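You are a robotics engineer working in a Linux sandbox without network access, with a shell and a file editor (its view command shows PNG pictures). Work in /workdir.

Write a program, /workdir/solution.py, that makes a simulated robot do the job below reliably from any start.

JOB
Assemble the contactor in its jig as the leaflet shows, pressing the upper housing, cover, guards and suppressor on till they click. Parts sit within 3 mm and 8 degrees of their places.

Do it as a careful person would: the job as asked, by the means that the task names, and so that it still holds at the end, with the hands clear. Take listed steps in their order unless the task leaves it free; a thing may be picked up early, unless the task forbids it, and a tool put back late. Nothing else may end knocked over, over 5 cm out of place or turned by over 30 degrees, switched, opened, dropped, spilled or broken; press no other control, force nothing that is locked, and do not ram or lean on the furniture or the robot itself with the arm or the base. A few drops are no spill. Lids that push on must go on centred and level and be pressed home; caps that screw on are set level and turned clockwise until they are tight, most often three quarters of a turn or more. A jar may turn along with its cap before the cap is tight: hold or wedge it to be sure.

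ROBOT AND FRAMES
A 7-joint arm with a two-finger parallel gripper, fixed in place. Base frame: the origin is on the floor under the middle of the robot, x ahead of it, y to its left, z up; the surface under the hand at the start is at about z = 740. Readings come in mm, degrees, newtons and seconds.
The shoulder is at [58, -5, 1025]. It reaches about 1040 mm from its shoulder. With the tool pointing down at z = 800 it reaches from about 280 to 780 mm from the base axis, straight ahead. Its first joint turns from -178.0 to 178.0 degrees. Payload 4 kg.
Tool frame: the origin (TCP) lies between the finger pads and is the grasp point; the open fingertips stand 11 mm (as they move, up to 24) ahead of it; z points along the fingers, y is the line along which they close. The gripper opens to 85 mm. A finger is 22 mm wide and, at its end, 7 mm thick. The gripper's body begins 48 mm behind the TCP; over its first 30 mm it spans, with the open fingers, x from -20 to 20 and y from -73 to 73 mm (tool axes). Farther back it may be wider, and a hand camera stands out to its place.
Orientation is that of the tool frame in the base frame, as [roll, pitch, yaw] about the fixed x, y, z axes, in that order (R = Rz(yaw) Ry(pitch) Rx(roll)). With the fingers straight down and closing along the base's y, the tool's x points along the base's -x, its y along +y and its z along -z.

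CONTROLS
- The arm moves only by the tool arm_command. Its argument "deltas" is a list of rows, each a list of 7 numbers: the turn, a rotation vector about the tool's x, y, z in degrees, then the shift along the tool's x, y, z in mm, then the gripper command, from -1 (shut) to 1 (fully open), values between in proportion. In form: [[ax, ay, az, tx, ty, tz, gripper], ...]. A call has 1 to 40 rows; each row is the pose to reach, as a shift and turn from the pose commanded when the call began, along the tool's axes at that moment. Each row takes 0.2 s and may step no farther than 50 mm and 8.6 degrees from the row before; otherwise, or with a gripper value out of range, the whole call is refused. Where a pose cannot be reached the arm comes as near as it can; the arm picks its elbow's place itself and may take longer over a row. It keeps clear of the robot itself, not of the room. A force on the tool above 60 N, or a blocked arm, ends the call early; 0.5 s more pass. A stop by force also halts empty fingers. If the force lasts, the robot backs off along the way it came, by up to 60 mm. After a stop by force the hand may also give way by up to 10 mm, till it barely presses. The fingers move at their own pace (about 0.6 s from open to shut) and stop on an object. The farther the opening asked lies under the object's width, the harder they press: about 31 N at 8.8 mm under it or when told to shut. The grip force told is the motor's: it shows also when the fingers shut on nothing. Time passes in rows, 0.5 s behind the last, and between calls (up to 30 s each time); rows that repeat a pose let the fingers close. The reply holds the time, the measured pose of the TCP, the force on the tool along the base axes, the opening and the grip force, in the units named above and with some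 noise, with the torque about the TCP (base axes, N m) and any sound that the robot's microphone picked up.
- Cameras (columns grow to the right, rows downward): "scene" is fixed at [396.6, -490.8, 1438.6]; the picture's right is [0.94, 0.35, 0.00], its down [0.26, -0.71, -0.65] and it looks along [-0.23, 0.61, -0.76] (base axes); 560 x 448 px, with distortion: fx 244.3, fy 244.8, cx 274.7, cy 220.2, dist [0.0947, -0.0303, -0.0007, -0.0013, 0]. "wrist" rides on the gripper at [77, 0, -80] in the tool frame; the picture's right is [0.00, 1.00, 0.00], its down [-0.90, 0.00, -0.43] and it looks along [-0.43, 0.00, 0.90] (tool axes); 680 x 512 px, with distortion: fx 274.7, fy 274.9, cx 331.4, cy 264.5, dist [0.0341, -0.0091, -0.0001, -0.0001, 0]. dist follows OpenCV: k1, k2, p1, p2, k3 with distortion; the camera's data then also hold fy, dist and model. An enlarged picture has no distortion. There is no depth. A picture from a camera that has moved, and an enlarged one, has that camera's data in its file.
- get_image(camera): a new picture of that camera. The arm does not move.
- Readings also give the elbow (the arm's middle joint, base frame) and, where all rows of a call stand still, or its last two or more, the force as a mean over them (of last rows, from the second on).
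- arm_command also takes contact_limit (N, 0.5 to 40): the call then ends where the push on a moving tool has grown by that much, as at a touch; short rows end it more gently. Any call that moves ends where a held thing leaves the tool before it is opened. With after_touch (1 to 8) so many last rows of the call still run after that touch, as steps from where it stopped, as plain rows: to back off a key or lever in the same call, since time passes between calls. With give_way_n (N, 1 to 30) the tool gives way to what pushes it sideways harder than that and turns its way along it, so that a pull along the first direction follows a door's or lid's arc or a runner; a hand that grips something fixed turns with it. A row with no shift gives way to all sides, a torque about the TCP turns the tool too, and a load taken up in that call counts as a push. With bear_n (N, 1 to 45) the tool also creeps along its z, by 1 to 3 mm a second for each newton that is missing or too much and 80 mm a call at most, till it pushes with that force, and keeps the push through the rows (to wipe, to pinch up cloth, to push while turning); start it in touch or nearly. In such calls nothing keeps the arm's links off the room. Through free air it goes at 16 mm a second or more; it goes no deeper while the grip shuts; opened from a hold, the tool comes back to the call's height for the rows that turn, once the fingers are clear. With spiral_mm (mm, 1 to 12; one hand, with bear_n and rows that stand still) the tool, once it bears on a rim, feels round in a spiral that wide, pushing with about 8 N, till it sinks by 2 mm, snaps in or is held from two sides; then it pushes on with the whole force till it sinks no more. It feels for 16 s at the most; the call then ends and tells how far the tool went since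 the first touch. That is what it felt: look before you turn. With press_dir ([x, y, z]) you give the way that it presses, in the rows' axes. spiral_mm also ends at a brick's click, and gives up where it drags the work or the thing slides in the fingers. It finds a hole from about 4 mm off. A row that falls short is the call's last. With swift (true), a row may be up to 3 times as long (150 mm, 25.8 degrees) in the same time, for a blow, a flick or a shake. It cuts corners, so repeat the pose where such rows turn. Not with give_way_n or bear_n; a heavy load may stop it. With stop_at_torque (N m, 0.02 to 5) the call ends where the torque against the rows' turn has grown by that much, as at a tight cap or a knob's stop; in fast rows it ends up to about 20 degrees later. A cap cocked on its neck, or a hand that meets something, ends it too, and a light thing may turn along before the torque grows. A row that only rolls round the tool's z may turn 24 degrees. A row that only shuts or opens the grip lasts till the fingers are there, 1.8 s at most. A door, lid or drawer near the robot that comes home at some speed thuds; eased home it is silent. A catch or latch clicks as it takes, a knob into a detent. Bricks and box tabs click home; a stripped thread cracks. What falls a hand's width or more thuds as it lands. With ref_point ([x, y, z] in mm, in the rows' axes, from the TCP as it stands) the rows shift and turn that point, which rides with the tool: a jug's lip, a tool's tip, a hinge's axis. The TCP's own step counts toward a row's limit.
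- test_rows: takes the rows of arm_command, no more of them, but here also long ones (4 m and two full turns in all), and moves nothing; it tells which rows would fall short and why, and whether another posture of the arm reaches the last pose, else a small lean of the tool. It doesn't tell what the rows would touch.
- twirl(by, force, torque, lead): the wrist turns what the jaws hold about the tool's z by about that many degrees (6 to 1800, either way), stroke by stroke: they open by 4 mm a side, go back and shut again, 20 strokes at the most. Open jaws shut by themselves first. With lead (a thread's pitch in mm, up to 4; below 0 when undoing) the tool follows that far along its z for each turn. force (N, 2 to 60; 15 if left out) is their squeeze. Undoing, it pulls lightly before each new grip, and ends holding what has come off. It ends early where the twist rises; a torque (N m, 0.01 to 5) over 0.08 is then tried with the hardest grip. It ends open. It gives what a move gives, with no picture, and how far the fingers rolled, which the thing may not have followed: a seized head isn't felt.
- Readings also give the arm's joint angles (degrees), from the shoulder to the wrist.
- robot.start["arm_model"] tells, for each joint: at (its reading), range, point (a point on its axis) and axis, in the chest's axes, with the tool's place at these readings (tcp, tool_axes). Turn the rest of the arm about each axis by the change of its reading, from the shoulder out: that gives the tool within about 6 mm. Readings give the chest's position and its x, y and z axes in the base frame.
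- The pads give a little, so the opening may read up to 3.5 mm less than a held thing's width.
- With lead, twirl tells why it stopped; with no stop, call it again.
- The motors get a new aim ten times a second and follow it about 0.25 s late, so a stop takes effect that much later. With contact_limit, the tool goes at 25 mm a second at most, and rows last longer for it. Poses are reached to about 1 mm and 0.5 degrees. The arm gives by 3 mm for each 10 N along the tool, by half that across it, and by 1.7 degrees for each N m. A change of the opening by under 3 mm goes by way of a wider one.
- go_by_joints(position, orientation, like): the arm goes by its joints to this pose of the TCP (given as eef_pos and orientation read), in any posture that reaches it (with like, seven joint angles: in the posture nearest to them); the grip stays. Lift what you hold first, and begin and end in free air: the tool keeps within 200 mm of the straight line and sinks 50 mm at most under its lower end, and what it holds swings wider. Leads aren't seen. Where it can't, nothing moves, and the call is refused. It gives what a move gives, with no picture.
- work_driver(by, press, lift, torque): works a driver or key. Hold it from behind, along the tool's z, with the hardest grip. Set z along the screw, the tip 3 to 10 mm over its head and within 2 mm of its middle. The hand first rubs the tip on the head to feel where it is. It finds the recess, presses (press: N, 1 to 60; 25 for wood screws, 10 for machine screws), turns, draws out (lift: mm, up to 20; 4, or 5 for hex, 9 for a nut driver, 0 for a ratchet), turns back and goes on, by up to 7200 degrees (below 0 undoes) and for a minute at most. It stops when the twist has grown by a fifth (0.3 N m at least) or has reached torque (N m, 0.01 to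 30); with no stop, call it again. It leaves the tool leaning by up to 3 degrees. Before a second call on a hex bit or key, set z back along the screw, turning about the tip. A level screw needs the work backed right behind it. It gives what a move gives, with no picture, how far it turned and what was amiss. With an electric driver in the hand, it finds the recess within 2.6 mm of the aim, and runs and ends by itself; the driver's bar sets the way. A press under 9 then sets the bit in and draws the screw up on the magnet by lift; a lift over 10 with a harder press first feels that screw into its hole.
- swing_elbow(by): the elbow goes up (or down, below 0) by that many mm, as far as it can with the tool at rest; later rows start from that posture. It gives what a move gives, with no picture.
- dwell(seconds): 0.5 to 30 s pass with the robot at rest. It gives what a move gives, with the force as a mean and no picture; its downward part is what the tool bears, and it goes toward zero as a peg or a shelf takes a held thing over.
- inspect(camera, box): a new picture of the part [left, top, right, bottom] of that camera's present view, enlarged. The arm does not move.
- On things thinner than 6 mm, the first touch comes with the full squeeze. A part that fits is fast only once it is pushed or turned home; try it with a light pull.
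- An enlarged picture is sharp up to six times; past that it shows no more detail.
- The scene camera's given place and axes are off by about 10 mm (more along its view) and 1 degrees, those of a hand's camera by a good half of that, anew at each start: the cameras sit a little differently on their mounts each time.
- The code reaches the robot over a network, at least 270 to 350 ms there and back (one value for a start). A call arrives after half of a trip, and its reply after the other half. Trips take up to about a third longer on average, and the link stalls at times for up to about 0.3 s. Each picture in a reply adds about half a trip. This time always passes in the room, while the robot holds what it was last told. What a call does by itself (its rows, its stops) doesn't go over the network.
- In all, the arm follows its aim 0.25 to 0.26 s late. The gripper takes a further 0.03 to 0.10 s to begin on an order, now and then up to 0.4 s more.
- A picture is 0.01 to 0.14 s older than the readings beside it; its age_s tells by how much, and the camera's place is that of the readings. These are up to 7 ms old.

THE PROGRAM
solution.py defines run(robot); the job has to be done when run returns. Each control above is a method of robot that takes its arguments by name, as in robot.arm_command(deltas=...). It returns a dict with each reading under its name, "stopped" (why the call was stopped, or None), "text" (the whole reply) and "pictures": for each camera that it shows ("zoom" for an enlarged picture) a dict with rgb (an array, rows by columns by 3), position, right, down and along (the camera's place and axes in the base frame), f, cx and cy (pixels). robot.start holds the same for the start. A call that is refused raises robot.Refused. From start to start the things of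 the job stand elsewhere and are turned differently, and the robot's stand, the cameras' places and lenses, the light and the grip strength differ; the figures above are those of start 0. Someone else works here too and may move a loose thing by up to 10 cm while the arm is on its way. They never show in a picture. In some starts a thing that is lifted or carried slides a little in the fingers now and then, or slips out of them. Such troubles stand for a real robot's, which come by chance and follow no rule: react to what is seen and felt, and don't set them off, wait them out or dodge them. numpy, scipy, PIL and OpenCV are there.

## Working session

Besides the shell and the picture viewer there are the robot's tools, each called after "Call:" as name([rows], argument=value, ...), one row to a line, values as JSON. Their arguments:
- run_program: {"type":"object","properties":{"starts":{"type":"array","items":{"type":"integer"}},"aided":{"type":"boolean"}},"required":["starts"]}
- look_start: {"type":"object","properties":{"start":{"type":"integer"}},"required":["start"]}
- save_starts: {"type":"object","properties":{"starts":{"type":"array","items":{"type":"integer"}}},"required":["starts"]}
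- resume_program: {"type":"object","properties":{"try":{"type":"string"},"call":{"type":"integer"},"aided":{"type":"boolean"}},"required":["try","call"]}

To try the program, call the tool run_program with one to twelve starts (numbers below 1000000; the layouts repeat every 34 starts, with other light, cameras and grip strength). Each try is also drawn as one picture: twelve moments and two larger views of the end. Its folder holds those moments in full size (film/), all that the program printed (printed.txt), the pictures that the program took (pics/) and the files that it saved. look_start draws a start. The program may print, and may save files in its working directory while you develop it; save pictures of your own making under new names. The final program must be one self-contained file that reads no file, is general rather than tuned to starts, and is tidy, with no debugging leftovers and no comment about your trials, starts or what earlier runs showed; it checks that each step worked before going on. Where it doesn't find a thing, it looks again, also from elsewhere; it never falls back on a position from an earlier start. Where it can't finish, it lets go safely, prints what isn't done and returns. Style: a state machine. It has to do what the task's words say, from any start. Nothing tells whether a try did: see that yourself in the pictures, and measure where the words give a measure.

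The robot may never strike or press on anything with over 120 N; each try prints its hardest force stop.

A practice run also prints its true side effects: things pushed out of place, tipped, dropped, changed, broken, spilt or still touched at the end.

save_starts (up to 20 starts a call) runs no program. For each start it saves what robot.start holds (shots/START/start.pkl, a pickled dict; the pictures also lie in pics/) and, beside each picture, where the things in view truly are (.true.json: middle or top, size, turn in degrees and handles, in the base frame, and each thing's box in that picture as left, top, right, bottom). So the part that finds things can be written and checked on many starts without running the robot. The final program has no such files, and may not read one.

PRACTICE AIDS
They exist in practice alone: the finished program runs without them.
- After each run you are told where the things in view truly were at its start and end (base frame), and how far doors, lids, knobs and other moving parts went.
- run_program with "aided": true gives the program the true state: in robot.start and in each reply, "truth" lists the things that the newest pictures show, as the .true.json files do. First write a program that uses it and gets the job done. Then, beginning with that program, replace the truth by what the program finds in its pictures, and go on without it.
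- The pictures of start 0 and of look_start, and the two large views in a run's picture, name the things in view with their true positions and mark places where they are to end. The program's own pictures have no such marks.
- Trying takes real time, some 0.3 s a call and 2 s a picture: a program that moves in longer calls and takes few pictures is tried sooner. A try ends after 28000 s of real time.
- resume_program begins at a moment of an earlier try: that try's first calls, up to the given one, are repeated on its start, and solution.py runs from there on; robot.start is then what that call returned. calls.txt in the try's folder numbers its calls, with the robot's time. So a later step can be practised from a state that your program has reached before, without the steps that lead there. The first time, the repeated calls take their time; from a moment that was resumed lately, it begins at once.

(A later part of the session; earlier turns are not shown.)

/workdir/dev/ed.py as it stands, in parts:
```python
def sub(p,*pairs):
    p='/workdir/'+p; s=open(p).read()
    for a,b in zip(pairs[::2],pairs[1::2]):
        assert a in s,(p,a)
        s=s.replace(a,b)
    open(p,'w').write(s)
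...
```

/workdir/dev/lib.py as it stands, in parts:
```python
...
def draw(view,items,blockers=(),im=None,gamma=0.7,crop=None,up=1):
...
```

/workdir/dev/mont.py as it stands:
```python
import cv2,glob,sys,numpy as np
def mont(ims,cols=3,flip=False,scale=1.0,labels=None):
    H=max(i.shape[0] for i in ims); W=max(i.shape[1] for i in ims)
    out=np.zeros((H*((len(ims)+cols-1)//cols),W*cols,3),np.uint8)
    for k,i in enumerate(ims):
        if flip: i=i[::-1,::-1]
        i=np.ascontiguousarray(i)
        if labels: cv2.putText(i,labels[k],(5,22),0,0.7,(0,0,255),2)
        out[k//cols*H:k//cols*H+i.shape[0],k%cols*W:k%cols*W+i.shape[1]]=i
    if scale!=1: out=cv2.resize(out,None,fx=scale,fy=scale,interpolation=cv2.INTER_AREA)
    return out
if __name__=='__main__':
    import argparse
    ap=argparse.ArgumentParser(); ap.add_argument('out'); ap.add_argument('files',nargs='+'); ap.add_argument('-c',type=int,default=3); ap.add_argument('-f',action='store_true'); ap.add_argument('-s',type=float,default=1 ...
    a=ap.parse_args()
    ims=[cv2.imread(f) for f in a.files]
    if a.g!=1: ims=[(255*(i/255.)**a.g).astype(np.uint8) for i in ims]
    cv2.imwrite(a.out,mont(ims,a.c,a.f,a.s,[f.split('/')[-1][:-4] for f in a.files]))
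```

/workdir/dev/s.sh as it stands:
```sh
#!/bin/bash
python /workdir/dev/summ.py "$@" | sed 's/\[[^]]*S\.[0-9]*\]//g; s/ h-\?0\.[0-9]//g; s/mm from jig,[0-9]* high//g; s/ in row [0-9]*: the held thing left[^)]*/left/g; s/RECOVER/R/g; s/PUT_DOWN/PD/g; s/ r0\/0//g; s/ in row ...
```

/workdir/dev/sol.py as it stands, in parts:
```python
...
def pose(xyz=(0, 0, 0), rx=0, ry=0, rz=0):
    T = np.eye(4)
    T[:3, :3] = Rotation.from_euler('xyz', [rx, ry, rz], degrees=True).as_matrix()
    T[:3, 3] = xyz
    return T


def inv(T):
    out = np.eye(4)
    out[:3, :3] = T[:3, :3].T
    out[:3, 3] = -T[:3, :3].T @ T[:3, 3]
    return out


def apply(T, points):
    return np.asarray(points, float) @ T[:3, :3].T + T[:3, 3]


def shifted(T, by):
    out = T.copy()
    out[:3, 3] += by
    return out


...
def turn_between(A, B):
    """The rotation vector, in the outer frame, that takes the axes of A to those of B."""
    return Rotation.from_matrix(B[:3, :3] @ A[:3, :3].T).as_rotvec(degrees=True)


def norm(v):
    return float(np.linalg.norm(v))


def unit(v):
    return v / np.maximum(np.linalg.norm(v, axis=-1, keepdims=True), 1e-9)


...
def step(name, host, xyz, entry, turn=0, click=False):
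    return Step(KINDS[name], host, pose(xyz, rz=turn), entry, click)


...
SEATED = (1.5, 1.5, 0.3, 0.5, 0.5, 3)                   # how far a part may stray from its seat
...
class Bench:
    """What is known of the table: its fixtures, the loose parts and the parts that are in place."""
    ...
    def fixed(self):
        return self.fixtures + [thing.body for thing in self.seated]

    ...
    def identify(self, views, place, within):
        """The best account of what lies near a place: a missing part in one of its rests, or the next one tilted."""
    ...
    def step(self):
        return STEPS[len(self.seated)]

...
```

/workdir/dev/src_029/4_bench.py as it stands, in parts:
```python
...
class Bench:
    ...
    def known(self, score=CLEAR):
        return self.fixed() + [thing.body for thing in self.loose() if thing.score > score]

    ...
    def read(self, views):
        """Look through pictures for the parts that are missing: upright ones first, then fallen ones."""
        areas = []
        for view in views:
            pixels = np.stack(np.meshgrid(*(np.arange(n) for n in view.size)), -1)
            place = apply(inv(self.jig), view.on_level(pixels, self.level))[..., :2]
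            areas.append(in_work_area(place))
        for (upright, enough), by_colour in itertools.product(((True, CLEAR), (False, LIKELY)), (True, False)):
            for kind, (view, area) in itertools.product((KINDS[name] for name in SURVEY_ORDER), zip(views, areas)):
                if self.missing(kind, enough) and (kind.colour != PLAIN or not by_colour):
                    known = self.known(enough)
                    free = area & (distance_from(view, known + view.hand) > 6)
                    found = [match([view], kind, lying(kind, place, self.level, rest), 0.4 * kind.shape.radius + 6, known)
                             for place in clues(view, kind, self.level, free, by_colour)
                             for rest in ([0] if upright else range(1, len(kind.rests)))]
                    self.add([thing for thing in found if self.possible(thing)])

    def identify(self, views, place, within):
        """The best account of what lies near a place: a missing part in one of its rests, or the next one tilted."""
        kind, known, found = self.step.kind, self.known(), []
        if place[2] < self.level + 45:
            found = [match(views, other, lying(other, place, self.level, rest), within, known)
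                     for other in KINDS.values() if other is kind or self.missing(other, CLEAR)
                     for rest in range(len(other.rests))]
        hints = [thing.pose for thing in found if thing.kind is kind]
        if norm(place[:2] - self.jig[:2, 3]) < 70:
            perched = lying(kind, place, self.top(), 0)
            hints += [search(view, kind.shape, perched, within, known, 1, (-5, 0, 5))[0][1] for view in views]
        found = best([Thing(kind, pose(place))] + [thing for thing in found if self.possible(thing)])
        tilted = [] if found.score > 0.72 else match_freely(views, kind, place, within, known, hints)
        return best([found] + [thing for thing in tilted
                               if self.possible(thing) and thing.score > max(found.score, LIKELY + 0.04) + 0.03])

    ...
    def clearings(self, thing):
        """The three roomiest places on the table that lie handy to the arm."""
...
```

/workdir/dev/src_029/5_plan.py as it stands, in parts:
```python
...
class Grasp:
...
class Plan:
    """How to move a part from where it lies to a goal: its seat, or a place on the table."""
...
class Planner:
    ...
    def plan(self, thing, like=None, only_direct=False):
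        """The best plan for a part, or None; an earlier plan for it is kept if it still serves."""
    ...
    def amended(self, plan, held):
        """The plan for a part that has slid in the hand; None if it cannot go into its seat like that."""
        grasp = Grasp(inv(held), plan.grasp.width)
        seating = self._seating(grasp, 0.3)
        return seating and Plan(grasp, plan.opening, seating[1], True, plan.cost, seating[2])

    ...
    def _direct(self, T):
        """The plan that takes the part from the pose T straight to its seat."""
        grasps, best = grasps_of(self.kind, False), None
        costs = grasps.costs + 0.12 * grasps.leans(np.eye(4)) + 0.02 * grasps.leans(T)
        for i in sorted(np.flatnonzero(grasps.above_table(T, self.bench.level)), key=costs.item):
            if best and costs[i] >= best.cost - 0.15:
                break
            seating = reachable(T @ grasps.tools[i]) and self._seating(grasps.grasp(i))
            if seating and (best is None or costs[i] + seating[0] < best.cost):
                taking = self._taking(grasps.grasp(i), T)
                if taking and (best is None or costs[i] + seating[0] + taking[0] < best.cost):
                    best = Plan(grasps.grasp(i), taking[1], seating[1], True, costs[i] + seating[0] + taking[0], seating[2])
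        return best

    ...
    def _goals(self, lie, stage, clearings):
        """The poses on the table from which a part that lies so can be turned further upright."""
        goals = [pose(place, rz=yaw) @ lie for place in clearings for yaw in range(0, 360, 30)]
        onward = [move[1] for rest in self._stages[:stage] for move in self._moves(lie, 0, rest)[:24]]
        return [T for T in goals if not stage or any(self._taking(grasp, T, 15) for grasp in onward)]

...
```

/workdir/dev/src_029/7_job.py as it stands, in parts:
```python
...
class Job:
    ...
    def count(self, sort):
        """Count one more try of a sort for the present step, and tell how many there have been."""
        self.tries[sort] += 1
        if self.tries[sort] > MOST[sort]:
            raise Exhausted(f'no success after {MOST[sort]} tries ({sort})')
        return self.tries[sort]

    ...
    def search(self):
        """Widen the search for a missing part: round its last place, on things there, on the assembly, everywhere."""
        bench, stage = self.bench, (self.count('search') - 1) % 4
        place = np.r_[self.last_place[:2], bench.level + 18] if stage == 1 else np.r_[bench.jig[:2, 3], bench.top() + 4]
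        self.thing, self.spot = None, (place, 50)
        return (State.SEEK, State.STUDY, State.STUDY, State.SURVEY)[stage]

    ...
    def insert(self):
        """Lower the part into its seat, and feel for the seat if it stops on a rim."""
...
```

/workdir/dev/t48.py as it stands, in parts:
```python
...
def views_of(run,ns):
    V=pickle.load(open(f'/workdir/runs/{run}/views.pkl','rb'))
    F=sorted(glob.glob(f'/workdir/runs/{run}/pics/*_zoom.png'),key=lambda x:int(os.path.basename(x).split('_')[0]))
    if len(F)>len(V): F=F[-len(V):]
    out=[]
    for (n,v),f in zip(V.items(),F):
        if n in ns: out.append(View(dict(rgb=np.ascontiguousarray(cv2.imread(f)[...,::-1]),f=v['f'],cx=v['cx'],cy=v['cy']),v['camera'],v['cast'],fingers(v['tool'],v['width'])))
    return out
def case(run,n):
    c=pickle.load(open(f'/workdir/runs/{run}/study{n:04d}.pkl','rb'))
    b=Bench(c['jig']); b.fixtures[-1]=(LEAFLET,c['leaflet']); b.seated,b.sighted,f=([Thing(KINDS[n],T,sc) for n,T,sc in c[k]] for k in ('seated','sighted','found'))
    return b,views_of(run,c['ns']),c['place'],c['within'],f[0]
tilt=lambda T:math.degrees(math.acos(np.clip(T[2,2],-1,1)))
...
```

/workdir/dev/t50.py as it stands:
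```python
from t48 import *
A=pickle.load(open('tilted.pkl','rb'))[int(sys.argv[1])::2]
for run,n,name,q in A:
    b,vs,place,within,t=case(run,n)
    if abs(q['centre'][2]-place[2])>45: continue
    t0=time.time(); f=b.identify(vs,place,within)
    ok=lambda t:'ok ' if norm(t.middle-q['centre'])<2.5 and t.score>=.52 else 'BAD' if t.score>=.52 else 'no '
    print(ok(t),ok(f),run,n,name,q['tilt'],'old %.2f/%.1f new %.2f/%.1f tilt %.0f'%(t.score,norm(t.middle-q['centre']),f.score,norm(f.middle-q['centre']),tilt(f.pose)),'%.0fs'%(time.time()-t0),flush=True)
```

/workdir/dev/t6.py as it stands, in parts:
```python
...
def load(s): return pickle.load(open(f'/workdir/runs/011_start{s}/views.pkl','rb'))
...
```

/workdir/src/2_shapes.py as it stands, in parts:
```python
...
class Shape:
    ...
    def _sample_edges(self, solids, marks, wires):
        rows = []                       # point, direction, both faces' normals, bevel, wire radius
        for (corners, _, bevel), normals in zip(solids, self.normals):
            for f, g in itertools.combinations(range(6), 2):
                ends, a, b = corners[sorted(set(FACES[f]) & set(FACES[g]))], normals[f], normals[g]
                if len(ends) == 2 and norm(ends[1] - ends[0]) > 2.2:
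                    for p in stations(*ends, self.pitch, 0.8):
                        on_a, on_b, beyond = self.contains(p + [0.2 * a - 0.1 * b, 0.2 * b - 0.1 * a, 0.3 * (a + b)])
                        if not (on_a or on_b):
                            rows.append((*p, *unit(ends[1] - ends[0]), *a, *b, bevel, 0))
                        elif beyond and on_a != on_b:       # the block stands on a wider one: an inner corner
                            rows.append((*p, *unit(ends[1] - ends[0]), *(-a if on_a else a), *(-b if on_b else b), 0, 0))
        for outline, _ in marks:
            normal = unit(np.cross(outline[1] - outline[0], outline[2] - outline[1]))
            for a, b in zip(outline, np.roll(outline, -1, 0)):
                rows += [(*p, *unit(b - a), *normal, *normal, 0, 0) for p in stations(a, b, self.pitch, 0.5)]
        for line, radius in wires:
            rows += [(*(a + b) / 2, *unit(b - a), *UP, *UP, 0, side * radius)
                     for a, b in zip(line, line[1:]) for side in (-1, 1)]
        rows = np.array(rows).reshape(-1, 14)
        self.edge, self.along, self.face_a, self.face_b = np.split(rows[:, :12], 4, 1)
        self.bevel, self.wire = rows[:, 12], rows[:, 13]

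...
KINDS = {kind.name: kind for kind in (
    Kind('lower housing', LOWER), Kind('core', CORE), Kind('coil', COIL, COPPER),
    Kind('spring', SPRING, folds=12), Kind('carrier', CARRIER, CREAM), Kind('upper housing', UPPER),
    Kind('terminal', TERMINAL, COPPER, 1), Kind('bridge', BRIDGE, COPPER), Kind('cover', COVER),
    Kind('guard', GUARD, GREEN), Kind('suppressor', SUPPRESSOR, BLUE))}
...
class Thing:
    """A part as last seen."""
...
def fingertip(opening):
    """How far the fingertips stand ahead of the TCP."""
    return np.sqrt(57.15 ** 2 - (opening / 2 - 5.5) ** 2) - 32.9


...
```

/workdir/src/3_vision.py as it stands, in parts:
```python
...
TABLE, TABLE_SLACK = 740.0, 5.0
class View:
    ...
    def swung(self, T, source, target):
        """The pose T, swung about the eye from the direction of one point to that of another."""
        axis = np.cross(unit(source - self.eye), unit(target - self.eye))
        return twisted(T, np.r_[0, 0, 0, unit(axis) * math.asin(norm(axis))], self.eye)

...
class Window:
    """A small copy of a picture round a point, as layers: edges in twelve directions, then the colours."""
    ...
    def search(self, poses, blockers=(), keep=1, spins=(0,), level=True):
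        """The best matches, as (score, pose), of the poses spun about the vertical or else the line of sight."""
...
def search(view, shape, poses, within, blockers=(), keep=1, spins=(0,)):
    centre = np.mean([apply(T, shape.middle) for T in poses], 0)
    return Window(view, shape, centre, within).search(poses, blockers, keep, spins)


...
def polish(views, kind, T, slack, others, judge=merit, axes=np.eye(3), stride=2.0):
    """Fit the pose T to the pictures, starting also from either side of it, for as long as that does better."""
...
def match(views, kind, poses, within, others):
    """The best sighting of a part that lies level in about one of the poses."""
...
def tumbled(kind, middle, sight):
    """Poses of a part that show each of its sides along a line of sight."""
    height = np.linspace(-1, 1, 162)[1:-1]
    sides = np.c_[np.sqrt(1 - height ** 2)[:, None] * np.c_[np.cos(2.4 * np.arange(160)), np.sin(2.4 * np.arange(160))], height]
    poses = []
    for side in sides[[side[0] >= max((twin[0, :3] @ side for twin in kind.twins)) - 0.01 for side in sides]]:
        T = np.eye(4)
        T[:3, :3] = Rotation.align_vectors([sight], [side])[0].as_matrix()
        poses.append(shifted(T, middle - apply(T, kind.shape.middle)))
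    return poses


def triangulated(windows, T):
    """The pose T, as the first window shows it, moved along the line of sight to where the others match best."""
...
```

```bash
cd /workdir/dev; export OMP_NUM_THREADS=1 OPENBLAS_NUM_THREADS=1; cat > /tmp/e.py <<'E'
import sys; sys.path.insert(0,'/workdir/dev')
from ed import *
sub('src/7_job.py',"""        bench, stage = self.bench, (self.count('search') - 1) % 4
""","""        bench, (lap, stage) = self.bench, divmod(self.count('search') - 1, 4)
""","self.thing, self.spot = None, (place, 50)","self.thing, self.spot = None, (place, 25 if lap % 2 else 50)")
E
python /tmp/e.py; python -c "import lib"; (python t50.py 0 > /tmp/t50a.txt 2>&1 &) ; sleep 8; (python t50.py 1 > /tmp/t50b.txt 2>&1 &); awk 'length>120{print FILENAME":"FNR": "length}' ../src/*.py; cat wrap.py | head -150
```

```text
../src/2_shapes.py:99: 121
../src/3_vision.py:237: 126
../src/3_vision.py:258: 124
../src/3_vision.py:287: 121
../src/3_vision.py:380: 128
../src/4_bench.py:119: 122
../src/4_bench.py:165: 121
../src/5_plan.py:168: 121
../src/5_plan.py:180: 122
../src/5_plan.py:266: 122
../src/5_plan.py:352: 124
../src/6_arm.py:60: 123


# ================= development wrapper =================
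import pickle as _pk, time as _time, base64 as _b64, traceback as _tb
np.set_printoptions(precision=2, suppress=True, linewidth=200)
_LOG = open('log.txt', 'w'); _T0 = _time.time(); _J = None
def log(*a):
    print(*a, file=_LOG, flush=True)
def pstr(T):
    return '%s r%s' % (T[:3, 3], Rotation.from_matrix(T[:3, :3]).as_euler('xyz', degrees=True).round(1))
def jstr(T):
    return pstr(inv(_J.bench.jig) @ T) if _J and _J.bench else pstr(T)
class _Rob:
    def __init__(s, r): s.r = r; s.start = r.start; s.Refused = r.Refused; s.n = CALL0; s.truth = None; s.pic = 0
    def __getattr__(s, name):
        def f(**kw):
            s.n += 1
            rep = getattr(s.r, name)(**kw)
            if name == 'inspect':
                s.truth = rep.get('truth'); s.pic = s.n; log('   %d inspect' % s.n, kw['box'])
            elif name != 'dwell' or 'heard' in rep['text']:
                T = pose(rep['eef_pos'], *rep['orientation'])
                extra = [l for l in rep['text'].split('\n') if l.split(':')[0] not in ('clock','eef_pos','orientation','wrist_force','wrist_torque','gripper_width','grip_force','joint angles','elbow','chest position','chest axes','mean force',"joints allow a turn about the tool's z of") and not l.startswith('truth')]
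                h = ''
                if _J and _J.held is not None and _J.plan.final:
                    d = inv(_J.bench.seat()) @ T @ _J.held; h = 'part ' + pstr(d)
                log('   %d t%.0f %s%d' % (s.n, rep['clock'], name[:3], len(kw.get('deltas', []))), {k: v for k, v in kw.items() if k in ('contact_limit', 'bear_n', 'spiral_mm')} or '',
                    h or jstr(T), 'F', rep.get('mean force', rep['wrist_force']), 'w', rep['gripper_width'], 'g%.0f' % rep['grip_force'], ' | '.join(extra)[:150])
            return rep
        return f
def _draw(view, items, tag):
    im = np.ascontiguousarray((255 * (view.rgb[..., ::-1] / 255.) ** 0.7).astype(np.uint8))
    for sh, T, bl, col in items:
        p, a, c, w = visible_edges(view, sh, T, bl)
        for (u, v), ww in zip(view.project(p), w):
            cv2.circle(im, (int(round(u * 16)), int(round(v * 16))), 16, col if ww > .31 else (255, 120, 0), -1, cv2.LINE_AA, 4)
    cv2.imwrite('o%04d_%s.jpg' % (getattr(view, 'n', 0), tag), im)
def _truth(kind, T):
    tr = _R.truth
    if not tr: return ''
    tr = tr['things'] if isinstance(tr, dict) else tr
    m = apply(T, kind.shape.middle)
    c = [(norm(np.array(q['centre']) - m), q) for q in tr if kind.name.split()[0] in q['name'] and 'centre' in q]
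    if not c: return 'truth none'
    d, q = min(c, key=lambda x: x[0])
    return 'truth-est %s yaw %.1f tilt %s' % ((np.array(q['centre']) - m).round(1), wrap(2 * (q['yaw'] - heading(T[:, 0]))) / 2, q['tilt'])
def _hook(owner, name):
    def deco(f):
        orig = getattr(owner, name) if owner else globals()[name]
        g = lambda *a, **k: f(orig, *a, **k)
        setattr(owner, name, g) if owner else globals().__setitem__(name, g)
    return deco
_VIEWS = {}; _LAST = [None]
@_hook(Eye, 'picture')
def _(orig, s, box):
    v = orig(s, box); v.n = _R.pic; _LAST[0] = v
    _VIEWS[v.n] = dict(f=v.f, cx=v.centre[0], cy=v.centre[1], camera=v.camera, tool=s.arm.tool, width=s.arm.width, cast=s.cast, truth=_R.truth, state=_J.state.name, held=_J.held,
                       seated=[(t.kind.name, t.pose) for t in _J.bench.seated] if _J.bench else None, jig=_J.bench and _J.bench.jig, thing=_J.thing and (_J.thing.kind.name, _J.thing.pose))
    _pk.dump(_VIEWS, open('views.pkl', 'wb'))
    return v
@_hook(None, 'calibrate')
def _(orig, shots, mount, jig):
    r = orig(shots, mount, jig); log('calibrated', r and (pstr(r[0]), pstr(r[1]), '%.2f' % r[2]), 'from', pstr(jig)); return r
@_hook(Bench, 'read')
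def _(orig, s, views):
    t = _time.time(); orig(s, views)
    log('read %.0fs' % (_time.time() - t), 'leaflet', jstr(s.fixtures[-1][1]))
    for k in KINDS.values():
        if s.needed(k): log('  ', k.name, s.needed(k), ' '.join('%.2f[%d,%d r%d]' % (t.score, *t.middle[:2], k.rest_of(t.pose)[0]) for t in s.sighted if t.kind is k))
    for v in views: _draw(v, [(*t.body, (), (0, 0, 255) if t.score > CLEAR else (0, 255, 255)) for t in s.loose()] + [(*b, (), (0, 255, 0)) for b in s.fixtures], 'survey')
@_hook(Job, 'measure')
def _(orig, s):
    t0 = s.thing; r = orig(s); t = s.thing
    if t: log('relocated', t.kind.name, '%.2f' % t.score, pstr(t.pose), 'moved', t.middle - t0.middle, _truth(t.kind, t.pose)); _draw(_LAST[0], [(*t.body, (), (0, 0, 255))], 'measure')
    return r
@_hook(Bench, 'identify')
def _(orig, s, views, place, within):
    t0 = _time.time(); t = orig(s, views, place, within)
    log('studied', t.kind.name, '%.2f' % t.score, 'rest %d tilt %.0f' % t.kind.rest_of(t.pose), t.middle, 'at', place, '%.0f' % within, _truth(t.kind, t.pose), '%.0fs' % (_time.time() - t0))
    _pk.dump(dict(ns=[v.n for v in views], place=place, within=within, jig=s.jig, leaflet=s.fixtures[-1][1], seated=_things(s.seated), sighted=_things(s.sighted), found=_things([t])), open('study%04d.pkl' % views[0].n, 'wb'))
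    for v in views: _draw(v, [(*t.body, s.fixed(), (0, 0, 255))], 'study')
    return t
@_hook(Job, 'see_held')
def _(orig, s, view):
    h0 = s.held; r = orig(s, view); sh = s.thing.kind.shape; T = s.arm.tool @ s.held
    log('held', tuple(map(bool, r)), 'slid', apply(s.held, sh.middle) - apply(h0, sh.middle), turn_between(h0, s.held), 'grade %.2f (was %.2f)' % (grade([view], sh, T), grade([view], sh, s.arm.tool @ h0)), _truth(s.thing.kind, T))
    view.items = [(sh, T, (), (0, 0, 255))]; _draw(view, view.items, 'held'); return r
@_hook(Bench, 'measure_host')
def _(orig, s, view, blockers):
    a = s.seat(); orig(s, view, blockers); log('host moved', pstr(inv(a) @ s.seat()), 'seat', jstr(s.seat()))
    _draw(view, view.items + [(*s.host(), blockers + [b for b in s.fixed() if b[1] is not s.host()[1]], (0, 255, 0))], 'held')
@_hook(Planner, 'dragging')
def _(orig, s, thing):
    r = orig(s, thing); log('dragging', r and (jstr(r[0]), r[1])); return r
def _desc(p):
    T = p.grasp.tool
    return 'close %s w%.0f ahead %s cam %s tip %s open %.0f final %s gap %.1f cost %.1f' % ('xyz'[np.abs(T[:3, 1]).argmax()], p.grasp.width, T[:3, 2], T[:3, 0].round(), apply(T, (0, 0, fingertip(p.grasp.width))), p.opening, p.final, p.gap, p.cost)
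def _things(ts): return [(t.kind.name, t.pose, t.score) for t in ts]
@_hook(Job, 'run')
def _(orig, s):
    s.state = State.FIND_JIG
    if RESUME:
        c = _pk.loads(_b64.b64decode(RESUME)); s.bench = Bench(c['jig']); s.bench.fixtures[-1] = (LEAFLET, c['leaflet'])
        s.bench.seated, s.bench.sighted = ([Thing(KINDS[n], T, sc) for n, T, sc in c[k]] for k in ('seated', 'sighted'))
        s.eye.mount, s.eye.cast, s.surveys, s.state, s.last_place = c['mount'], c['cast'], 1, State.CHOOSE, c['jig'][:3, 3]
    ck = {}
    while s.state is not State.DONE:
        if s.state is State.CHOOSE:
            b = s.bench
            ck[_R.n] = dict(jig=b.jig, leaflet=b.fixtures[-1][1], seated=_things(b.seated), sighted=_things(b.sighted), mount=s.eye.mount, cast=s.eye.cast, lens={k: (v if k != 'rgb' else v.shape) for k, v in s.eye.lens.items()}, step=len(b.seated))
            _pk.dump(ck, open('ck.pkl', 'wb'))
            if len(b.seated) >= STOP: break
        log('== %s step %s %s (%.0fs)' % (s.state.name, s.bench and len(s.bench.seated), s.bench.step.kind.name if s.bench and len(s.bench.seated) < len(STEPS) else '', _time.time() - _T0))
        if s.state is State.PICK: log('plan', _desc(s.plan))
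        n = s.bench and len(s.bench.seated); was = s.state
        seat = s.bench.seat() if was in (State.CHECK, State.STUDY) else None
        s.state = s.advance(s.state)
        if _time.time() - _T0 > LIMIT or max(s.tries['pick'], s.tries['search'], s.tries['stop'], s.tries['look'] / 3) > TRIES: log('dev stop'); break
        if seat is not None and len(s.bench.seated) > n:
            t = s.bench.seated[-1]; log('seated', t.kind.name, '%.2f' % t.score, 'off', pstr(inv(seat) @ t.pose), 'in jig', jstr(t.pose), _truth(t.kind, t.pose))
def run(robot):
    global _J, _R
    _R = _Rob(robot)
    if RESUME:
        c = _pk.loads(_b64.b64decode(RESUME)); lens = dict(c['lens']); lens['rgb'] = np.zeros(lens['rgb'], np.uint8)
        _R.start = dict(robot.start, pictures={'wrist': lens})
        if 'eef_pos' not in _R.start: _R.start = dict(_R.dwell(seconds=0.5), pictures={'wrist': lens})
    _J = Job(_R)
    try: _J.run()
    except Exception: log(_tb.format_exc()); print(_tb.format_exc()[-600:])
    print('dev: %d seated, %d calls, %.0fs' % (len(_J.bench.seated) if _J.bench else -1, _R.n, _time.time() - _T0))
```

```bash
cd /workdir; awk 'length>120{print FILENAME":"FNR": "$0}' src/*.py
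```

```text
src/2_shapes.py:99:                             rows.append((*p, *unit(ends[1] - ends[0]), *(-a if on_a else a), *(-b if on_b else b), 0, 0))
src/3_vision.py:237:         trust = min(1.0, weight.sum() * self.shape.pitch / (3 * self.shape.radius)) ** 0.5     # a small outline fits anywhere
src/3_vision.py:258:             found.append((score.max(), shifted(turn @ T, moved - middle) if level else view.swung(turn @ T, middle, moved)))
src/3_vision.py:287:         return np.r_[(np.cross(unit(seen), expected) / 0.3).ravel() / 2, x / [8, 8, 8, 2, 2, 2, 30, 30, TABLE_SLACK, 10]]
src/3_vision.py:380:     sides = np.c_[np.sqrt(1 - height ** 2)[:, None] * np.c_[np.cos(2.4 * np.arange(160)), np.sin(2.4 * np.arange(160))], height]
src/4_bench.py:119:                     found = [match([view], kind, lying(kind, place, self.level, rest), 0.4 * kind.shape.radius + 6, known)
src/4_bench.py:165:         return max(apply(T, shape.bounds)[:, 2].max() for shape, T in [self.fixtures[0]] + [t.body for t in self.seated])
src/5_plan.py:168:         sums = (under & (depth < tips[:, None]) & (high > outer[:, None] - 1.1) & (low < inner[:, None] + 1.1)) @ moments
src/5_plan.py:180:     tools[:, :3, 3] = np.c_[kind.centre @ side + middle, (a + b) / 2, tip - fingertip(b - a - 1)] @ [side, closing, ahead]
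src/5_plan.py:266:         grasp, goals = Grasp(inv(held), plan.grasp.width), self._goals(self.kind.rests[0], 0, self.bench.clearings(thing))
src/5_plan.py:352:                     best = Plan(grasps.grasp(i), taking[1], seating[1], True, costs[i] + seating[0] + taking[0], seating[2])
src/6_arm.py:60:             if norm(off[:2]) < within + 0.05 * attempt and abs(off[2]) < 1.5 and norm(turn_between(goal, self.tool)) < 0.7:
```

```bash
cd /workdir/dev; cat > /tmp/e.py <<'E'
import sys; sys.path.insert(0,'/workdir/dev')
from ed import *
sub('src/2_shapes.py',"""                if len(ends) == 2 and norm(ends[1] - ends[0]) > 2.2:
""","""                if len(ends) == 2 and norm(ends[1] - ends[0]) > 2.2:
                    along = unit(ends[1] - ends[0])
""","rows.append((*p, *unit(ends[1] - ends[0]), *a, *b, bevel, 0))","rows.append((*p, *along, *a, *b, bevel, 0))",
"rows.append((*p, *unit(ends[1] - ends[0]), *(-a if","rows.append((*p, *along, *(-a if")
sub('src/3_vision.py',"""        trust = min(1.0, weight.sum() * self.shape.pitch / (3 * self.shape.radius)) ** 0.5     # a small outline fits anywhere
""","""        # A small outline fits anywhere, so it counts less.
        trust = min(1.0, weight.sum() * self.shape.pitch / (3 * self.shape.radius)) ** 0.5
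""","""            found.append((score.max(), shifted(turn @ T, moved - middle) if level else view.swung(turn @ T, middle, moved)))
""","""            T = shifted(turn @ T, moved - middle) if level else view.swung(turn @ T, middle, moved)
            found.append((score.max(), T))
""","""        return np.r_[(np.cross(unit(seen), expected) / 0.3).ravel() / 2, x / [8, 8, 8, 2, 2, 2, 30, 30, TABLE_SLACK, 10]]
""","""        return np.r_[np.cross(unit(seen), expected).ravel() / 0.6, x / [8, 8, 8, 2, 2, 2, 30, 30, TABLE_SLACK, 10]]
""","""    height = np.linspace(-1, 1, 162)[1:-1]
    sides = np.c_[np.sqrt(1 - height ** 2)[:, None] * np.c_[np.cos(2.4 * np.arange(160)), np.sin(2.4 * np.arange(160))], height]
""","""    height, turn = np.linspace(-1, 1, 162)[1:-1], 2.4 * np.arange(160)
    sides = np.c_[np.sqrt(1 - height ** 2)[:, None] * np.c_[np.cos(turn), np.sin(turn)], height]
""")
sub('src/4_bench.py',"""                    known = self.known(enough)
""","""                    known, within = self.known(enough), 0.4 * kind.shape.radius + 6
""","self.level, rest), 0.4 * kind.shape.radius + 6, known)","self.level, rest), within, known)",
"""        return max(apply(T, shape.bounds)[:, 2].max() for shape, T in [self.fixtures[0]] + [t.body for t in self.seated])
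""","""        bodies = [self.fixtures[0]] + [thing.body for thing in self.seated]
        return max(apply(T, shape.bounds)[:, 2].max() for shape, T in bodies)
""")
sub('src/5_plan.py',"""        sums = (under & (depth < tips[:, None]) & (high > outer[:, None] - 1.1) & (low < inner[:, None] + 1.1)) @ moments
""","""        touched = under & (depth < tips[:, None]) & (high > outer[:, None] - 1.1) & (low < inner[:, None] + 1.1)
        sums = touched @ moments
""","""    tools[:, :3, 3] = np.c_[kind.centre @ side + middle, (a + b) / 2, tip - fingertip(b - a - 1)] @ [side, closing, ahead]
""","""    places = np.c_[kind.centre @ side + middle, (a + b) / 2, tip - fingertip(b - a - 1)]
    tools[:, :3, 3] = places @ [side, closing, ahead]
""","""        grasp, goals = Grasp(inv(held), plan.grasp.width), self._goals(self.kind.rests[0], 0, self.bench.clearings(thing))
""","""        grasp = Grasp(inv(held), plan.grasp.width)
        goals = self._goals(self.kind.rests[0], 0, self.bench.clearings(thing))
""","""                if taking and (best is None or costs[i] + seating[0] + taking[0] < best.cost):
                    best = Plan(grasps.grasp(i), taking[1], seating[1], True, costs[i] + seating[0] + taking[0], seating[2])
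""","""                cost = taking and costs[i] + seating[0] + taking[0]
                if taking and (best is None or cost < best.cost):
                    best = Plan(grasps.grasp(i), taking[1], seating[1], True, cost, seating[2])
""")
sub('src/6_arm.py',"""            if norm(off[:2]) < within + 0.05 * attempt and abs(off[2]) < 1.5 and norm(turn_between(goal, self.tool)) < 0.7:
""","""            square = norm(turn_between(goal, self.tool)) < 0.7
            if square and norm(off[:2]) < within + 0.05 * attempt and abs(off[2]) < 1.5:
""")
E
python /tmp/e.py; awk 'length>120{print FILENAME":"FNR": "$0}' ../src/*.py; sleep 540; cat /tmp/t50a.txt /tmp/t50b.txt | cut -c1-8 | sort | uniq -c; grep -v '^... ok ' /tmp/t50a.txt /tmp/t50b.txt
```

```text
      1 BAD ok  
      2 no  ok  
     44 ok  ok  
```

```bash
sleep 330; pgrep -f t50.py; cat /tmp/t50a.txt /tmp/t50b.txt | cut -c1-8 | sort | uniq -c; grep -v '^... ok ' /tmp/t50a.txt /tmp/t50b.txt
```

```text
8764
      1 BAD ok  
      4 no  ok  
      1 ok  no  
     68 ok  ok  
/tmp/t50a.txt:ok  no  027_start38 563 bridge 60 old 0.80/1.2 new 0.00/25.2 tilt 0 20s
```

```bash
cd /workdir/dev; export OMP_NUM_THREADS=1 OPENBLAS_NUM_THREADS=1; cat > t55.py <<'E'
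from t48 import *
A=[c for c in pickle.load(open('tilted.pkl','rb')) if c[0]=='027_start38' and c[1]==563]
run,n,name,q=A[0]
b,vs,place,within,t=case(run,n); kind=b.step.kind; known=b.known(); shape=kind.shape
print(place,within,q['centre'])
for within in (within,25):
    windows, rough = [Window(view, shape, place, within, known) for view in vs], []
    for i, window in enumerate(windows):
        poses = tumbled(kind, place, unit(window.view.eye - place))
        rough += [triangulated(windows[i:] + windows[:i], T) for _, T in window.search(poses, (), 40, range(0, 360, 8), level=False)]
    rough.sort(key=lambda p:-p[0])
    print(n,within,[(i,round(float(s),2),round(tilt(T)),round(norm(apply(T,shape.middle)-q['centre']))) for i,(s,T) in enumerate(rough[:30])])
    f=b.identify(vs,place,within); print(f.score,norm(f.middle-q['centre']))
cv2.imwrite('/tmp/m.png',mont([draw(v,[t.body],b.fixed(),crop=40) for v in vs],3))
E
python t55.py;  cat /tmp/t50a.txt /tmp/t50b.txt | cut -c1-8 | sort | uniq -c
```

```text
[594.91 -26.91 840.33] 50 [613.0, -30.0, 834.0]
563 50 [(0, 1.25, 168, 40), (1, 1.24, 157, 58), (2, 1.23, 144, 43), (3, 1.21, 156, 56), (4, 1.2, 19, 40), (5, 1.16, 36, 41), (6, 1.16, 154, 40), (7, 1.16, 155, 55), (8, 1.16, 152, 41), (9, 1.16, 159, 42), (10, 1.16, 172, 40), (11, 1.16, 27, 56), (12, 1.15, 14, 54), (13, 1.12, 147, 60), (14, 1.12, 30, 58), (15, 1.12, 29, 41), (16, 1.11, 32, 41), (17, 1.11, 155, 41), (18, 1.09, 158, 52), (19, 1.08, 170, 42), (20, 1.08, 40, 61), (21, 1.07, 38, 39), (22, 1.07, 150, 41), (23, 1.06, 42, 54), (24, 1.06, 131, 40), (25, 1.05, 38, 43), (26, 1.04, 35, 39), (27, 1.04, 40, 40), (28, 1.04, 49, 42), (29, 1.03, 158, 55)]
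0.0 25.242377101042848
563 25 [(0, 0.97, 55, 3), (1, 0.96, 168, 52), (2, 0.95, 46, 2), (3, 0.91, 23, 20), (4, 0.91, 152, 45), (5, 0.91, 74, 2), (6, 0.9, 31, 4), (7, 0.9, 48, 4), (8, 0.9, 56, 4), (9, 0.9, 138, 46), (10, 0.89, 31, 45), (11, 0.88, 90, 39), (12, 0.88, 147, 57), (13, 0.88, 53, 3), (14, 0.88, 66, 6), (15, 0.88, 161, 10), (16, 0.87, 34, 19), (17, 0.87, 56, 53), (18, 0.87, 88, 38), (19, 0.86, 148, 21), (20, 0.85, 96, 38), (21, 0.85, 39, 18), (22, 0.84, 145, 48), (23, 0.84, 28, 58), (24, 0.84, 38, 23), (25, 0.84, 126, 5), (26, 0.83, 52, 53), (27, 0.83, 83, 24), (28, 0.83, 82, 26), (29, 0.83, 156, 44)]
0.805566892355617 1.1660027226630274
      1 BAD ok  
      4 no  ok  
      1 ok  no  
     69 ok  ok  
```

View /tmp/m.png

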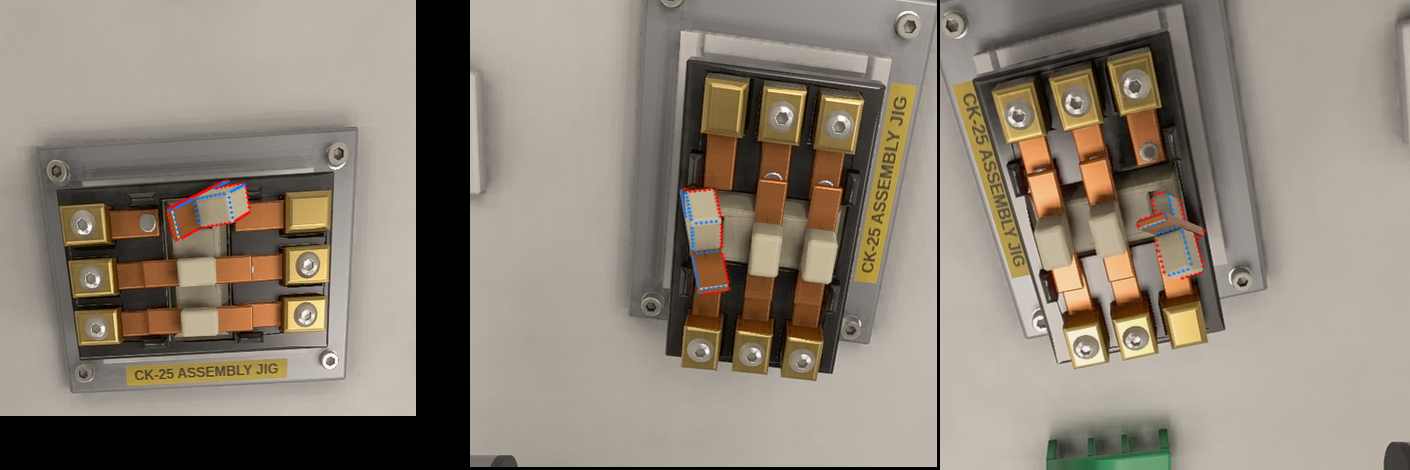

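```bash
cd /workdir; dev/s.sh 027 | grep start38; grep -n "^studied\|^relocated\|^seated\|^held" runs/027_start38/log.txt | grep -i -A1 "terminal" | cut -c1-220
```

```text
## 027_start38 lowe SURVEY; core; coil; spri spr.78; carr; uppe b10 snap; term; term; term h3.0; term; term; term ter.72 PD ter.73 DROP(39) R SEEK h1.2; brid; brid DROP(3) thud R SEEK DROP(5) R SEEK bri.00 bri.74 r2/9 PD bri.69 r2/0 PD bri.74; brid bri.68 r2/0 PD bri.70 DROP(17) R SEEK bri.00 bri.80 r1/30 PD bri.71 DROP(16) R SEEK bri.00 bri.00 SURVEY bri.71 r2/0 PD bri.66 r2/0 R bri.69 r2/0 PD SLID[0.2, 0.0, 1.0]/6 bri.72; cove b10 snap; guar DROP(37) R SEEK snap; guar gua.64 r3/0 PD gua.70 r1/0 PD gua.73 snap; supp DROP(8) R SEEK sup.00 sup.74 r0/2 snap || left:  FINISH
245:relocated terminal 0.70 [ 573.42 -384.27  740.42] r[ 0. -0. 13.] moved [-0.35 -0.12 -0.09] truth-est [-0.4  0.3 -0.9] yaw 0.0 tilt 0
256:held (True, False) slid [0.37 0.14 0.  ] [-0.1   0.36 -0.24] grade 0.80 (was 0.70) truth-est [-0.2 -0.3 -0.9] yaw 0.2 tilt 1
268:seated terminal 0.78 off [ 0.22 -0.66 -0.01] r[ 0.  -0.1 -0.1] in jig [-27.67  15.87  70.01] r[  -0.1   -0.2 -179.9] truth-est [ 0.3  0.2 -0. ] yaw -0.3 tilt 0
273:relocated terminal 0.74 [ 674.27 -121.06  740.46] r[ -0.   -0.  108.8] moved [-0.07  0.57 -0.04] truth-est [-0.3  0.1 -1. ] yaw 0.2 tilt 0
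284:held (True, False) slid [-0.13  0.08 -0.  ] [-0.24 -0.64  0.24] grade 0.70 (was 0.66) truth-est [-0.3 -0.7 -0.4] yaw -0.2 tilt 1
299:seated terminal 0.74 off [-0.07 -0.17  0.01] r[ 0.  -0.1  0.4] in jig [-27.35   0.46  70.  ] r[  -0.1   -0.2 -179.5] truth-est [-0.3 -0.4 -0. ] yaw -0.6 tilt 0
304:relocated terminal 0.76 [710.03  84.82 740.35] r[  0.1  -0.1 -52.5] moved [ 0.26  0.35 -0.15] truth-est [-0.   0.2 -0.8] yaw -0.5 tilt 0
315:held (True, False) slid [ 0.57 -0.07  0.01] [0.2  1.52 0.16] grade 0.72 (was 0.58) truth-est [-0.8  0.2 -1.4] yaw -0.2 tilt 1
328:seated terminal 0.76 off [ 0.1  -0.08 -0.03] r[ 0.1 -0.1 -0. ] in jig [-27.41 -14.69  69.93] r[ -0.   -0.3 180. ] truth-est [-0.1 -0.4  0.1] yaw -0.1 tilt 0
333:relocated terminal 0.72 [529.5  -99.82 740.43] r[  0.   -0.1 -94.2] moved [ 0.08  0.56 -0.08] truth-est [ 0.5 -0.2 -0.9] yaw 0.2 tilt 0
344:held (True, False) slid [0.35 0.07 0.  ] [-0.02  0.58 -0.06] grade 0.76 (was 0.69) truth-est [-0.3 -0.4 -1. ] yaw -0.4 tilt 1
357:seated terminal 0.79 off [-0.21  0.38 -0.01] r[ 0.  -0.2 -0.5] in jig [ 26.31 -14.38  69.83] r[ 0.2 -0.1 -0.4] truth-est [0.4 0.2 0.2] yaw 0.3 tilt 0
362:relocated terminal 0.76 [ 724.51 -203.19  740.37] r[  -0.    -0.  -127.3] moved [-0.75  0.21 -0.14] truth-est [-0.5  0.2 -0.9] yaw 0.3 tilt 0
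373:held (True, False) slid [-0.24  0.08 -0.  ] [-0.04 -0.67  0.02] grade 0.79 (was 0.71) truth-est [-0.2 -0.1 -0.4] yaw -0.1 tilt 0
385:seated terminal 0.71 off [ 0.22  0.44 -0.01] r[ 0.  -0.1 -0.1] in jig [26.97  0.59 69.86] r[0.2 0.  0. ] truth-est [-0.5 -0.1  0.1] yaw 0.8 tilt 0
394:studied terminal 0.72 rest 0 tilt 0 [ 775.19 -352.32  748.97] at [ 775.58 -352.51  749.01] 17 truth-est [-0.2  0.3 -1. ] yaw -0.6 tilt 0 28s
405:held (True, False) slid [-0.18  0.09  0.  ] [ 0.03  0.44 -0.07] grade 0.70 (was 0.66) truth-est [ 0.5 -0.2 -0.9] yaw -0.1 tilt 0
418:studied terminal 0.73 rest 0 tilt 0 [448.58 229.79 748.85] at [448.46 229.66 749.57] 17 truth-est [0.4 0.2 0.1] yaw -0.2 tilt 0 6s
446:relocated terminal 0.64 [ 567.06 -127.52  740.51] r[-0.1  0.  45.4] moved [ 0.11 -0.17 -0.01] truth-est [-0.1 -0.5 -0. ] yaw -3.4 tilt 180
458:held (True, False) slid [-0.65  0.   -0.  ] [ 0.04 -0.17 -0.01] grade 0.66 (was 0.44) truth-est [0.  0.1 0.5] yaw 1.0 tilt 178
471:seated terminal 0.58 off [0.01 0.14 0.02] r[-0.1  0.1  1.8] in jig [26.81 15.49 69.91] r[0.  0.2 2. ] truth-est [ 0.5 -0.3  0.1] yaw -2.1 tilt 180
476:relocated bridge 0.70 [467.93 -67.52 740.46] r[  0.    0.1 164.3] moved [-0.82  0.3  -0.04] truth-est [ 0.1  0.5 -0.5] yaw -0.3 tilt 0
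```

```bash
cd /workdir/dev; export OMP_NUM_THREADS=1 OPENBLAS_NUM_THREADS=1; sed -n 25,60p lib.py; cat > t56.py <<'E'
from t48 import *
for k in KINDS.values(): print(k.name,[round(tilt(T)) for T in k.rests])
run='027_start38'
V=pickle.load(open(f'/workdir/runs/{run}/views.pkl','rb'))
print([(n,v['state']) for n,v in V.items() if v['thing'] and v['thing'][0]=='terminal'])
E
python t56.py; ls ../runs
```

```text
def runviews(run):
    V=pickle.load(open(f'/workdir/runs/{run}/views.pkl','rb')); out={}
    F=sorted(glob.glob(f'/workdir/runs/{run}/pics/*_zoom.png'),key=lambda x:int(os.path.basename(x).split('_')[0]))
    if len(F)>len(V): F=F[-len(V):]
    for (n,v),f in zip(V.items(),F):
        f=[f]
        w=View(dict(rgb=np.ascontiguousarray(cv2.imread(f[0])[...,::-1]),f=v['f'],cx=v['cx'],cy=v['cy']),v['camera'],v['cast'],fingers(v['tool'],v['width'])); w.info=v; w.n=n; out[n]=w
    return out
def study_case(run,n):
    c=pickle.load(open(f'/workdir/runs/{run}/study{n:04d}.pkl','rb')); V=runviews(run)
    b=Bench(c['jig']); b.fixtures[-1]=(LEAFLET,c['leaflet']); b.seated,b.sighted,f=([Thing(KINDS[n],T,sc) for n,T,sc in c[k]] for k in ('seated','sighted','found'))
    return b,[V[n] for n in c['ns']],c['place'],c['within'],f[0]
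lower housing [0, 90, 90, 180]
core [0, 90, 90, 180]
coil [0, 90, 90, 180]
spring [0, 90]
carrier [0, 51, 90, 90, 90, 137, 180]
upper housing [0, 72, 90, 180]
terminal [0, 90, 90, 90, 180]
bridge [0, 32, 90, 136, 180]
cover [0, 90, 90, 180]
guard [0, 90, 90, 180]
suppressor [0, 36, 45, 90, 90, 180]
[(197, 'MEASURE'), (205, 'AIM'), (214, 'CHECK'), (217, 'MEASURE'), (225, 'AIM'), (237, 'CHECK'), (240, 'MEASURE'), (248, 'AIM'), (258, 'CHECK'), (261, 'MEASURE'), (269, 'AIM'), (279, 'CHECK'), (282, 'MEASURE'), (290, 'AIM'), (299, 'CHECK'), (302, 'STUDY'), (305, 'STUDY'), (308, 'STUDY'), (316, 'PUT_DOWN'), (323, 'STUDY'), (326, 'STUDY'), (330, 'STUDY'), (347, 'MEASURE'), (356, 'AIM'), (366, 'CHECK')]
002_start1
003_start0
004_start0
005_start0
007_start0
008_start0
009_start0
010_start0
011_start0
011_start1
011_start10
011_start5
011_start6
011_start9
012_start0
013_start0
014_start0
015_start0
016_start0
017_start0
018_start0
019_start0
020_start0
021_start0
022_start0
022_start1
022_start10
022_start2
022_start5
022_start7
023_start3
023_start4
023_start7
023_start9
024_start11
024_start12
024_start13
024_start3
024_start6
024_start8
025_start8
026_start14
026_start15
026_start16
026_start17
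026_start18
026_start19
027_start35
027_start38
027_start40
027_start44
027_start45
027_start47
028_start34
028_start36
028_start37
028_start39
028_start41
028_start42
029_start37
029_start39
029_start43
029_start46
029_start48
029_start49
```

```bash
cd /workdir/dev; export OMP_NUM_THREADS=1 OPENBLAS_NUM_THREADS=1; cat > t56.py <<'E'
from t48 import *
import collections
R=collections.defaultdict(list)
for run in sys.argv[1:]:
    V=pickle.load(open(f'/workdir/runs/{run}/views.pkl','rb'))
    for n,v in V.items():
        if v['state'] not in('MEASURE','CHECK') or not v['thing']: continue
        view=views_of(run,[n])[0]; kind=KINDS[v['thing'][0]]; shape=kind.shape
        if shape.see_through: continue
        b=Bench(v['jig']); b.seated=[Thing(KINDS[a],T) for a,T in v['seated']]
        T=v['thing'][1]; flip=pose(2*shape.middle*(0,1,1),rx=180)
        if v['state']=='MEASURE':
            up=match([view],kind,[T],7,b.fixed()); dn=match([view],kind,[up.pose@flip],4,b.fixed())
        else:
            seat=min((b.seat()@tw for tw in kind.twins),key=lambda S:norm(turn_between(S,T)))
            up=polish([view],kind,seat,SEATED,b.fixed(),grade,stride=1); dn=polish([view],kind,up.pose@flip,SEATED,b.fixed(),grade,stride=1)
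        tr=v['truth']; tr=tr['things'] if isinstance(tr,dict) else tr
        c=[(norm(np.array(q['centre'])-up.middle),q['tilt']) for q in tr if kind.name.split()[0] in q['name'] and 'centre' in q]
        d,tl=min(c) if c else (99,-1)
        if d<5: R[kind.name,v['state'],int(tl>90)].append((round(up.score,2),round(up.score-dn.score,2)))
for k,v in sorted(R.items()): print(k,len(v),'score min %.2f med %.2f'%(min(a for a,_ in v),np.median([a for a,_ in v])),'margins',[float(x) for x in sorted(b for _,b in v)[:6]],'med %.2f'%np.median([b for _,b in v]))
E
(python t56.py 026_start14 026_start15 026_start16 026_start17 026_start18 026_start19 028_start34 028_start36 028_start37 > /tmp/a.txt 2>&1 &); sleep 6; python t56.py 027_start35 027_start38 027_start40 027_start44 027_start45 027_start47 028_start39 028_start41 028_start42; sleep 20; echo; cat /tmp/a.txt
```

```text
('bridge', 'CHECK', 0) 21 score min 0.67 med 0.73 margins [0.12, 0.12, 0.12, 0.13, 0.13, 0.16] med 0.18
('bridge', 'MEASURE', 0) 22 score min 0.67 med 0.70 margins [0.11, 0.13, 0.14, 0.14, 0.14, 0.16] med 0.17
('carrier', 'CHECK', 0) 8 score min 0.71 med 0.76 margins [0.3, 0.32, 0.33, 0.34, 0.35, 0.36] med 0.34
('carrier', 'MEASURE', 0) 8 score min 0.65 med 0.69 margins [0.32, 0.32, 0.33, 0.36, 0.36, 0.37] med 0.36
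('coil', 'CHECK', 0) 8 score min 0.75 med 0.79 margins [0.01, 0.01, 0.02, 0.02, 0.02, 0.02] med 0.02
('coil', 'MEASURE', 0) 8 score min 0.66 med 0.69 margins [0.1, 0.1, 0.1, 0.1, 0.11, 0.12] med 0.11
('core', 'CHECK', 0) 9 score min 0.64 med 0.70 margins [-0.04, -0.04, -0.03, -0.02, 0.0, 0.01] med 0.00
('core', 'MEASURE', 0) 10 score min 0.62 med 0.67 margins [0.12, 0.12, 0.15, 0.15, 0.2, 0.2] med 0.20
('cover', 'CHECK', 0) 6 score min 0.76 med 0.79 margins [0.28, 0.29, 0.3, 0.3, 0.31, 0.37] med 0.30
('cover', 'MEASURE', 0) 5 score min 0.66 med 0.71 margins [0.21, 0.23, 0.25, 0.27, 0.3] med 0.25
('lower housing', 'CHECK', 0) 9 score min 0.66 med 0.67 margins [0.05, 0.09, 0.23, 0.28, 0.29, 0.3] med 0.29
('lower housing', 'MEASURE', 0) 10 score min 0.58 med 0.60 margins [0.22, 0.22, 0.22, 0.24, 0.24, 0.25] med 0.24
('terminal', 'CHECK', 0) 47 score min 0.68 med 0.74 margins [0.01, 0.01, 0.01, 0.02, 0.02, 0.04] med 0.09
('terminal', 'CHECK', 1) 1 score min 0.58 med 0.58 margins [-0.21] med -0.21
('terminal', 'MEASURE', 0) 44 score min 0.66 med 0.72 margins [0.01, 0.02, 0.03, 0.03, 0.03, 0.03] med 0.09
('terminal', 'MEASURE', 1) 2 score min 0.59 med 0.61 margins [-0.13, -0.09] med -0.11
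('upper housing', 'CHECK', 0) 8 score min 0.69 med 0.75 margins [0.1, 0.11, 0.12, 0.12, 0.18, 0.18] med 0.15
('upper housing', 'MEASURE', 0) 8 score min 0.66 med 0.70 margins [0.16, 0.18, 0.18, 0.18, 0.19, 0.19] med 0.18

('bridge', 'CHECK', 0) 22 score min 0.66 med 0.71 margins [0.08, 0.12, 0.12, 0.13, 0.13, 0.14] med 0.17
('bridge', 'MEASURE', 0) 24 score min 0.67 med 0.70 margins [0.13, 0.13, 0.13, 0.14, 0.14, 0.15] med 0.15
('bridge', 'MEASURE', 1) 1 score min 0.53 med 0.53 margins [-0.15] med -0.15
('carrier', 'CHECK', 0) 8 score min 0.70 med 0.75 margins [0.32, 0.33, 0.34, 0.34, 0.37, 0.38] med 0.35
('carrier', 'MEASURE', 0) 9 score min 0.62 med 0.67 margins [0.29, 0.34, 0.34, 0.35, 0.36, 0.36] med 0.36
('coil', 'CHECK', 0) 8 score min 0.75 med 0.78 margins [-0.01, 0.01, 0.03, 0.03, 0.04, 0.04] med 0.04
('coil', 'MEASURE', 0) 9 score min 0.67 med 0.70 margins [0.08, 0.09, 0.1, 0.1, 0.1, 0.11] med 0.10
('coil', 'MEASURE', 1) 1 score min 0.62 med 0.62 margins [-0.06] med -0.06
('core', 'CHECK', 0) 9 score min 0.63 med 0.66 margins [-0.06, -0.02, -0.01, -0.01, -0.0, 0.0] med 0.00
('core', 'MEASURE', 0) 9 score min 0.61 med 0.65 margins [0.13, 0.14, 0.15, 0.18, 0.18, 0.18] med 0.18
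('cover', 'CHECK', 0) 7 score min 0.76 med 0.81 margins [0.27, 0.28, 0.29, 0.29, 0.3, 0.31] med 0.29
('cover', 'MEASURE', 0) 8 score min 0.68 med 0.70 margins [0.23, 0.25, 0.26, 0.27, 0.27, 0.28] med 0.27
('guard', 'CHECK', 0) 1 score min 0.69 med 0.69 margins [0.24] med 0.24
('guard', 'MEASURE', 0) 1 score min 0.73 med 0.73 margins [0.3] med 0.30
('lower housing', 'CHECK', 0) 9 score min 0.62 med 0.67 margins [0.2, 0.2, 0.2, 0.24, 0.24, 0.26] med 0.24
('lower housing', 'MEASURE', 0) 10 score min 0.58 med 0.61 margins [0.13, 0.2, 0.22, 0.23, 0.24, 0.24] med 0.24
('terminal', 'CHECK', 0) 48 score min 0.70 med 0.73 margins [0.0, 0.01, 0.01, 0.01, 0.02, 0.05] med 0.09
('terminal', 'MEASURE', 0) 50 score min 0.46 med 0.71 margins [-0.02, 0.02, 0.02, 0.02, 0.04, 0.04] med 0.10
('terminal', 'MEASURE', 1) 2 score min 0.61 med 0.61 margins [-0.14, -0.13] med -0.14
('upper housing', 'CHECK', 0) 8 score min 0.68 med 0.72 margins [0.09, 0.11, 0.11, 0.16, 0.17, 0.17] med 0.17
('upper housing', 'MEASURE', 0) 7 score min 0.63 med 0.70 margins [0.12, 0.17, 0.18, 0.18, 0.22, 0.23] med 0.18
('upper housing', 'MEASURE', 1) 1 score min 0.49 med 0.49 margins [-0.03] med -0.03
```

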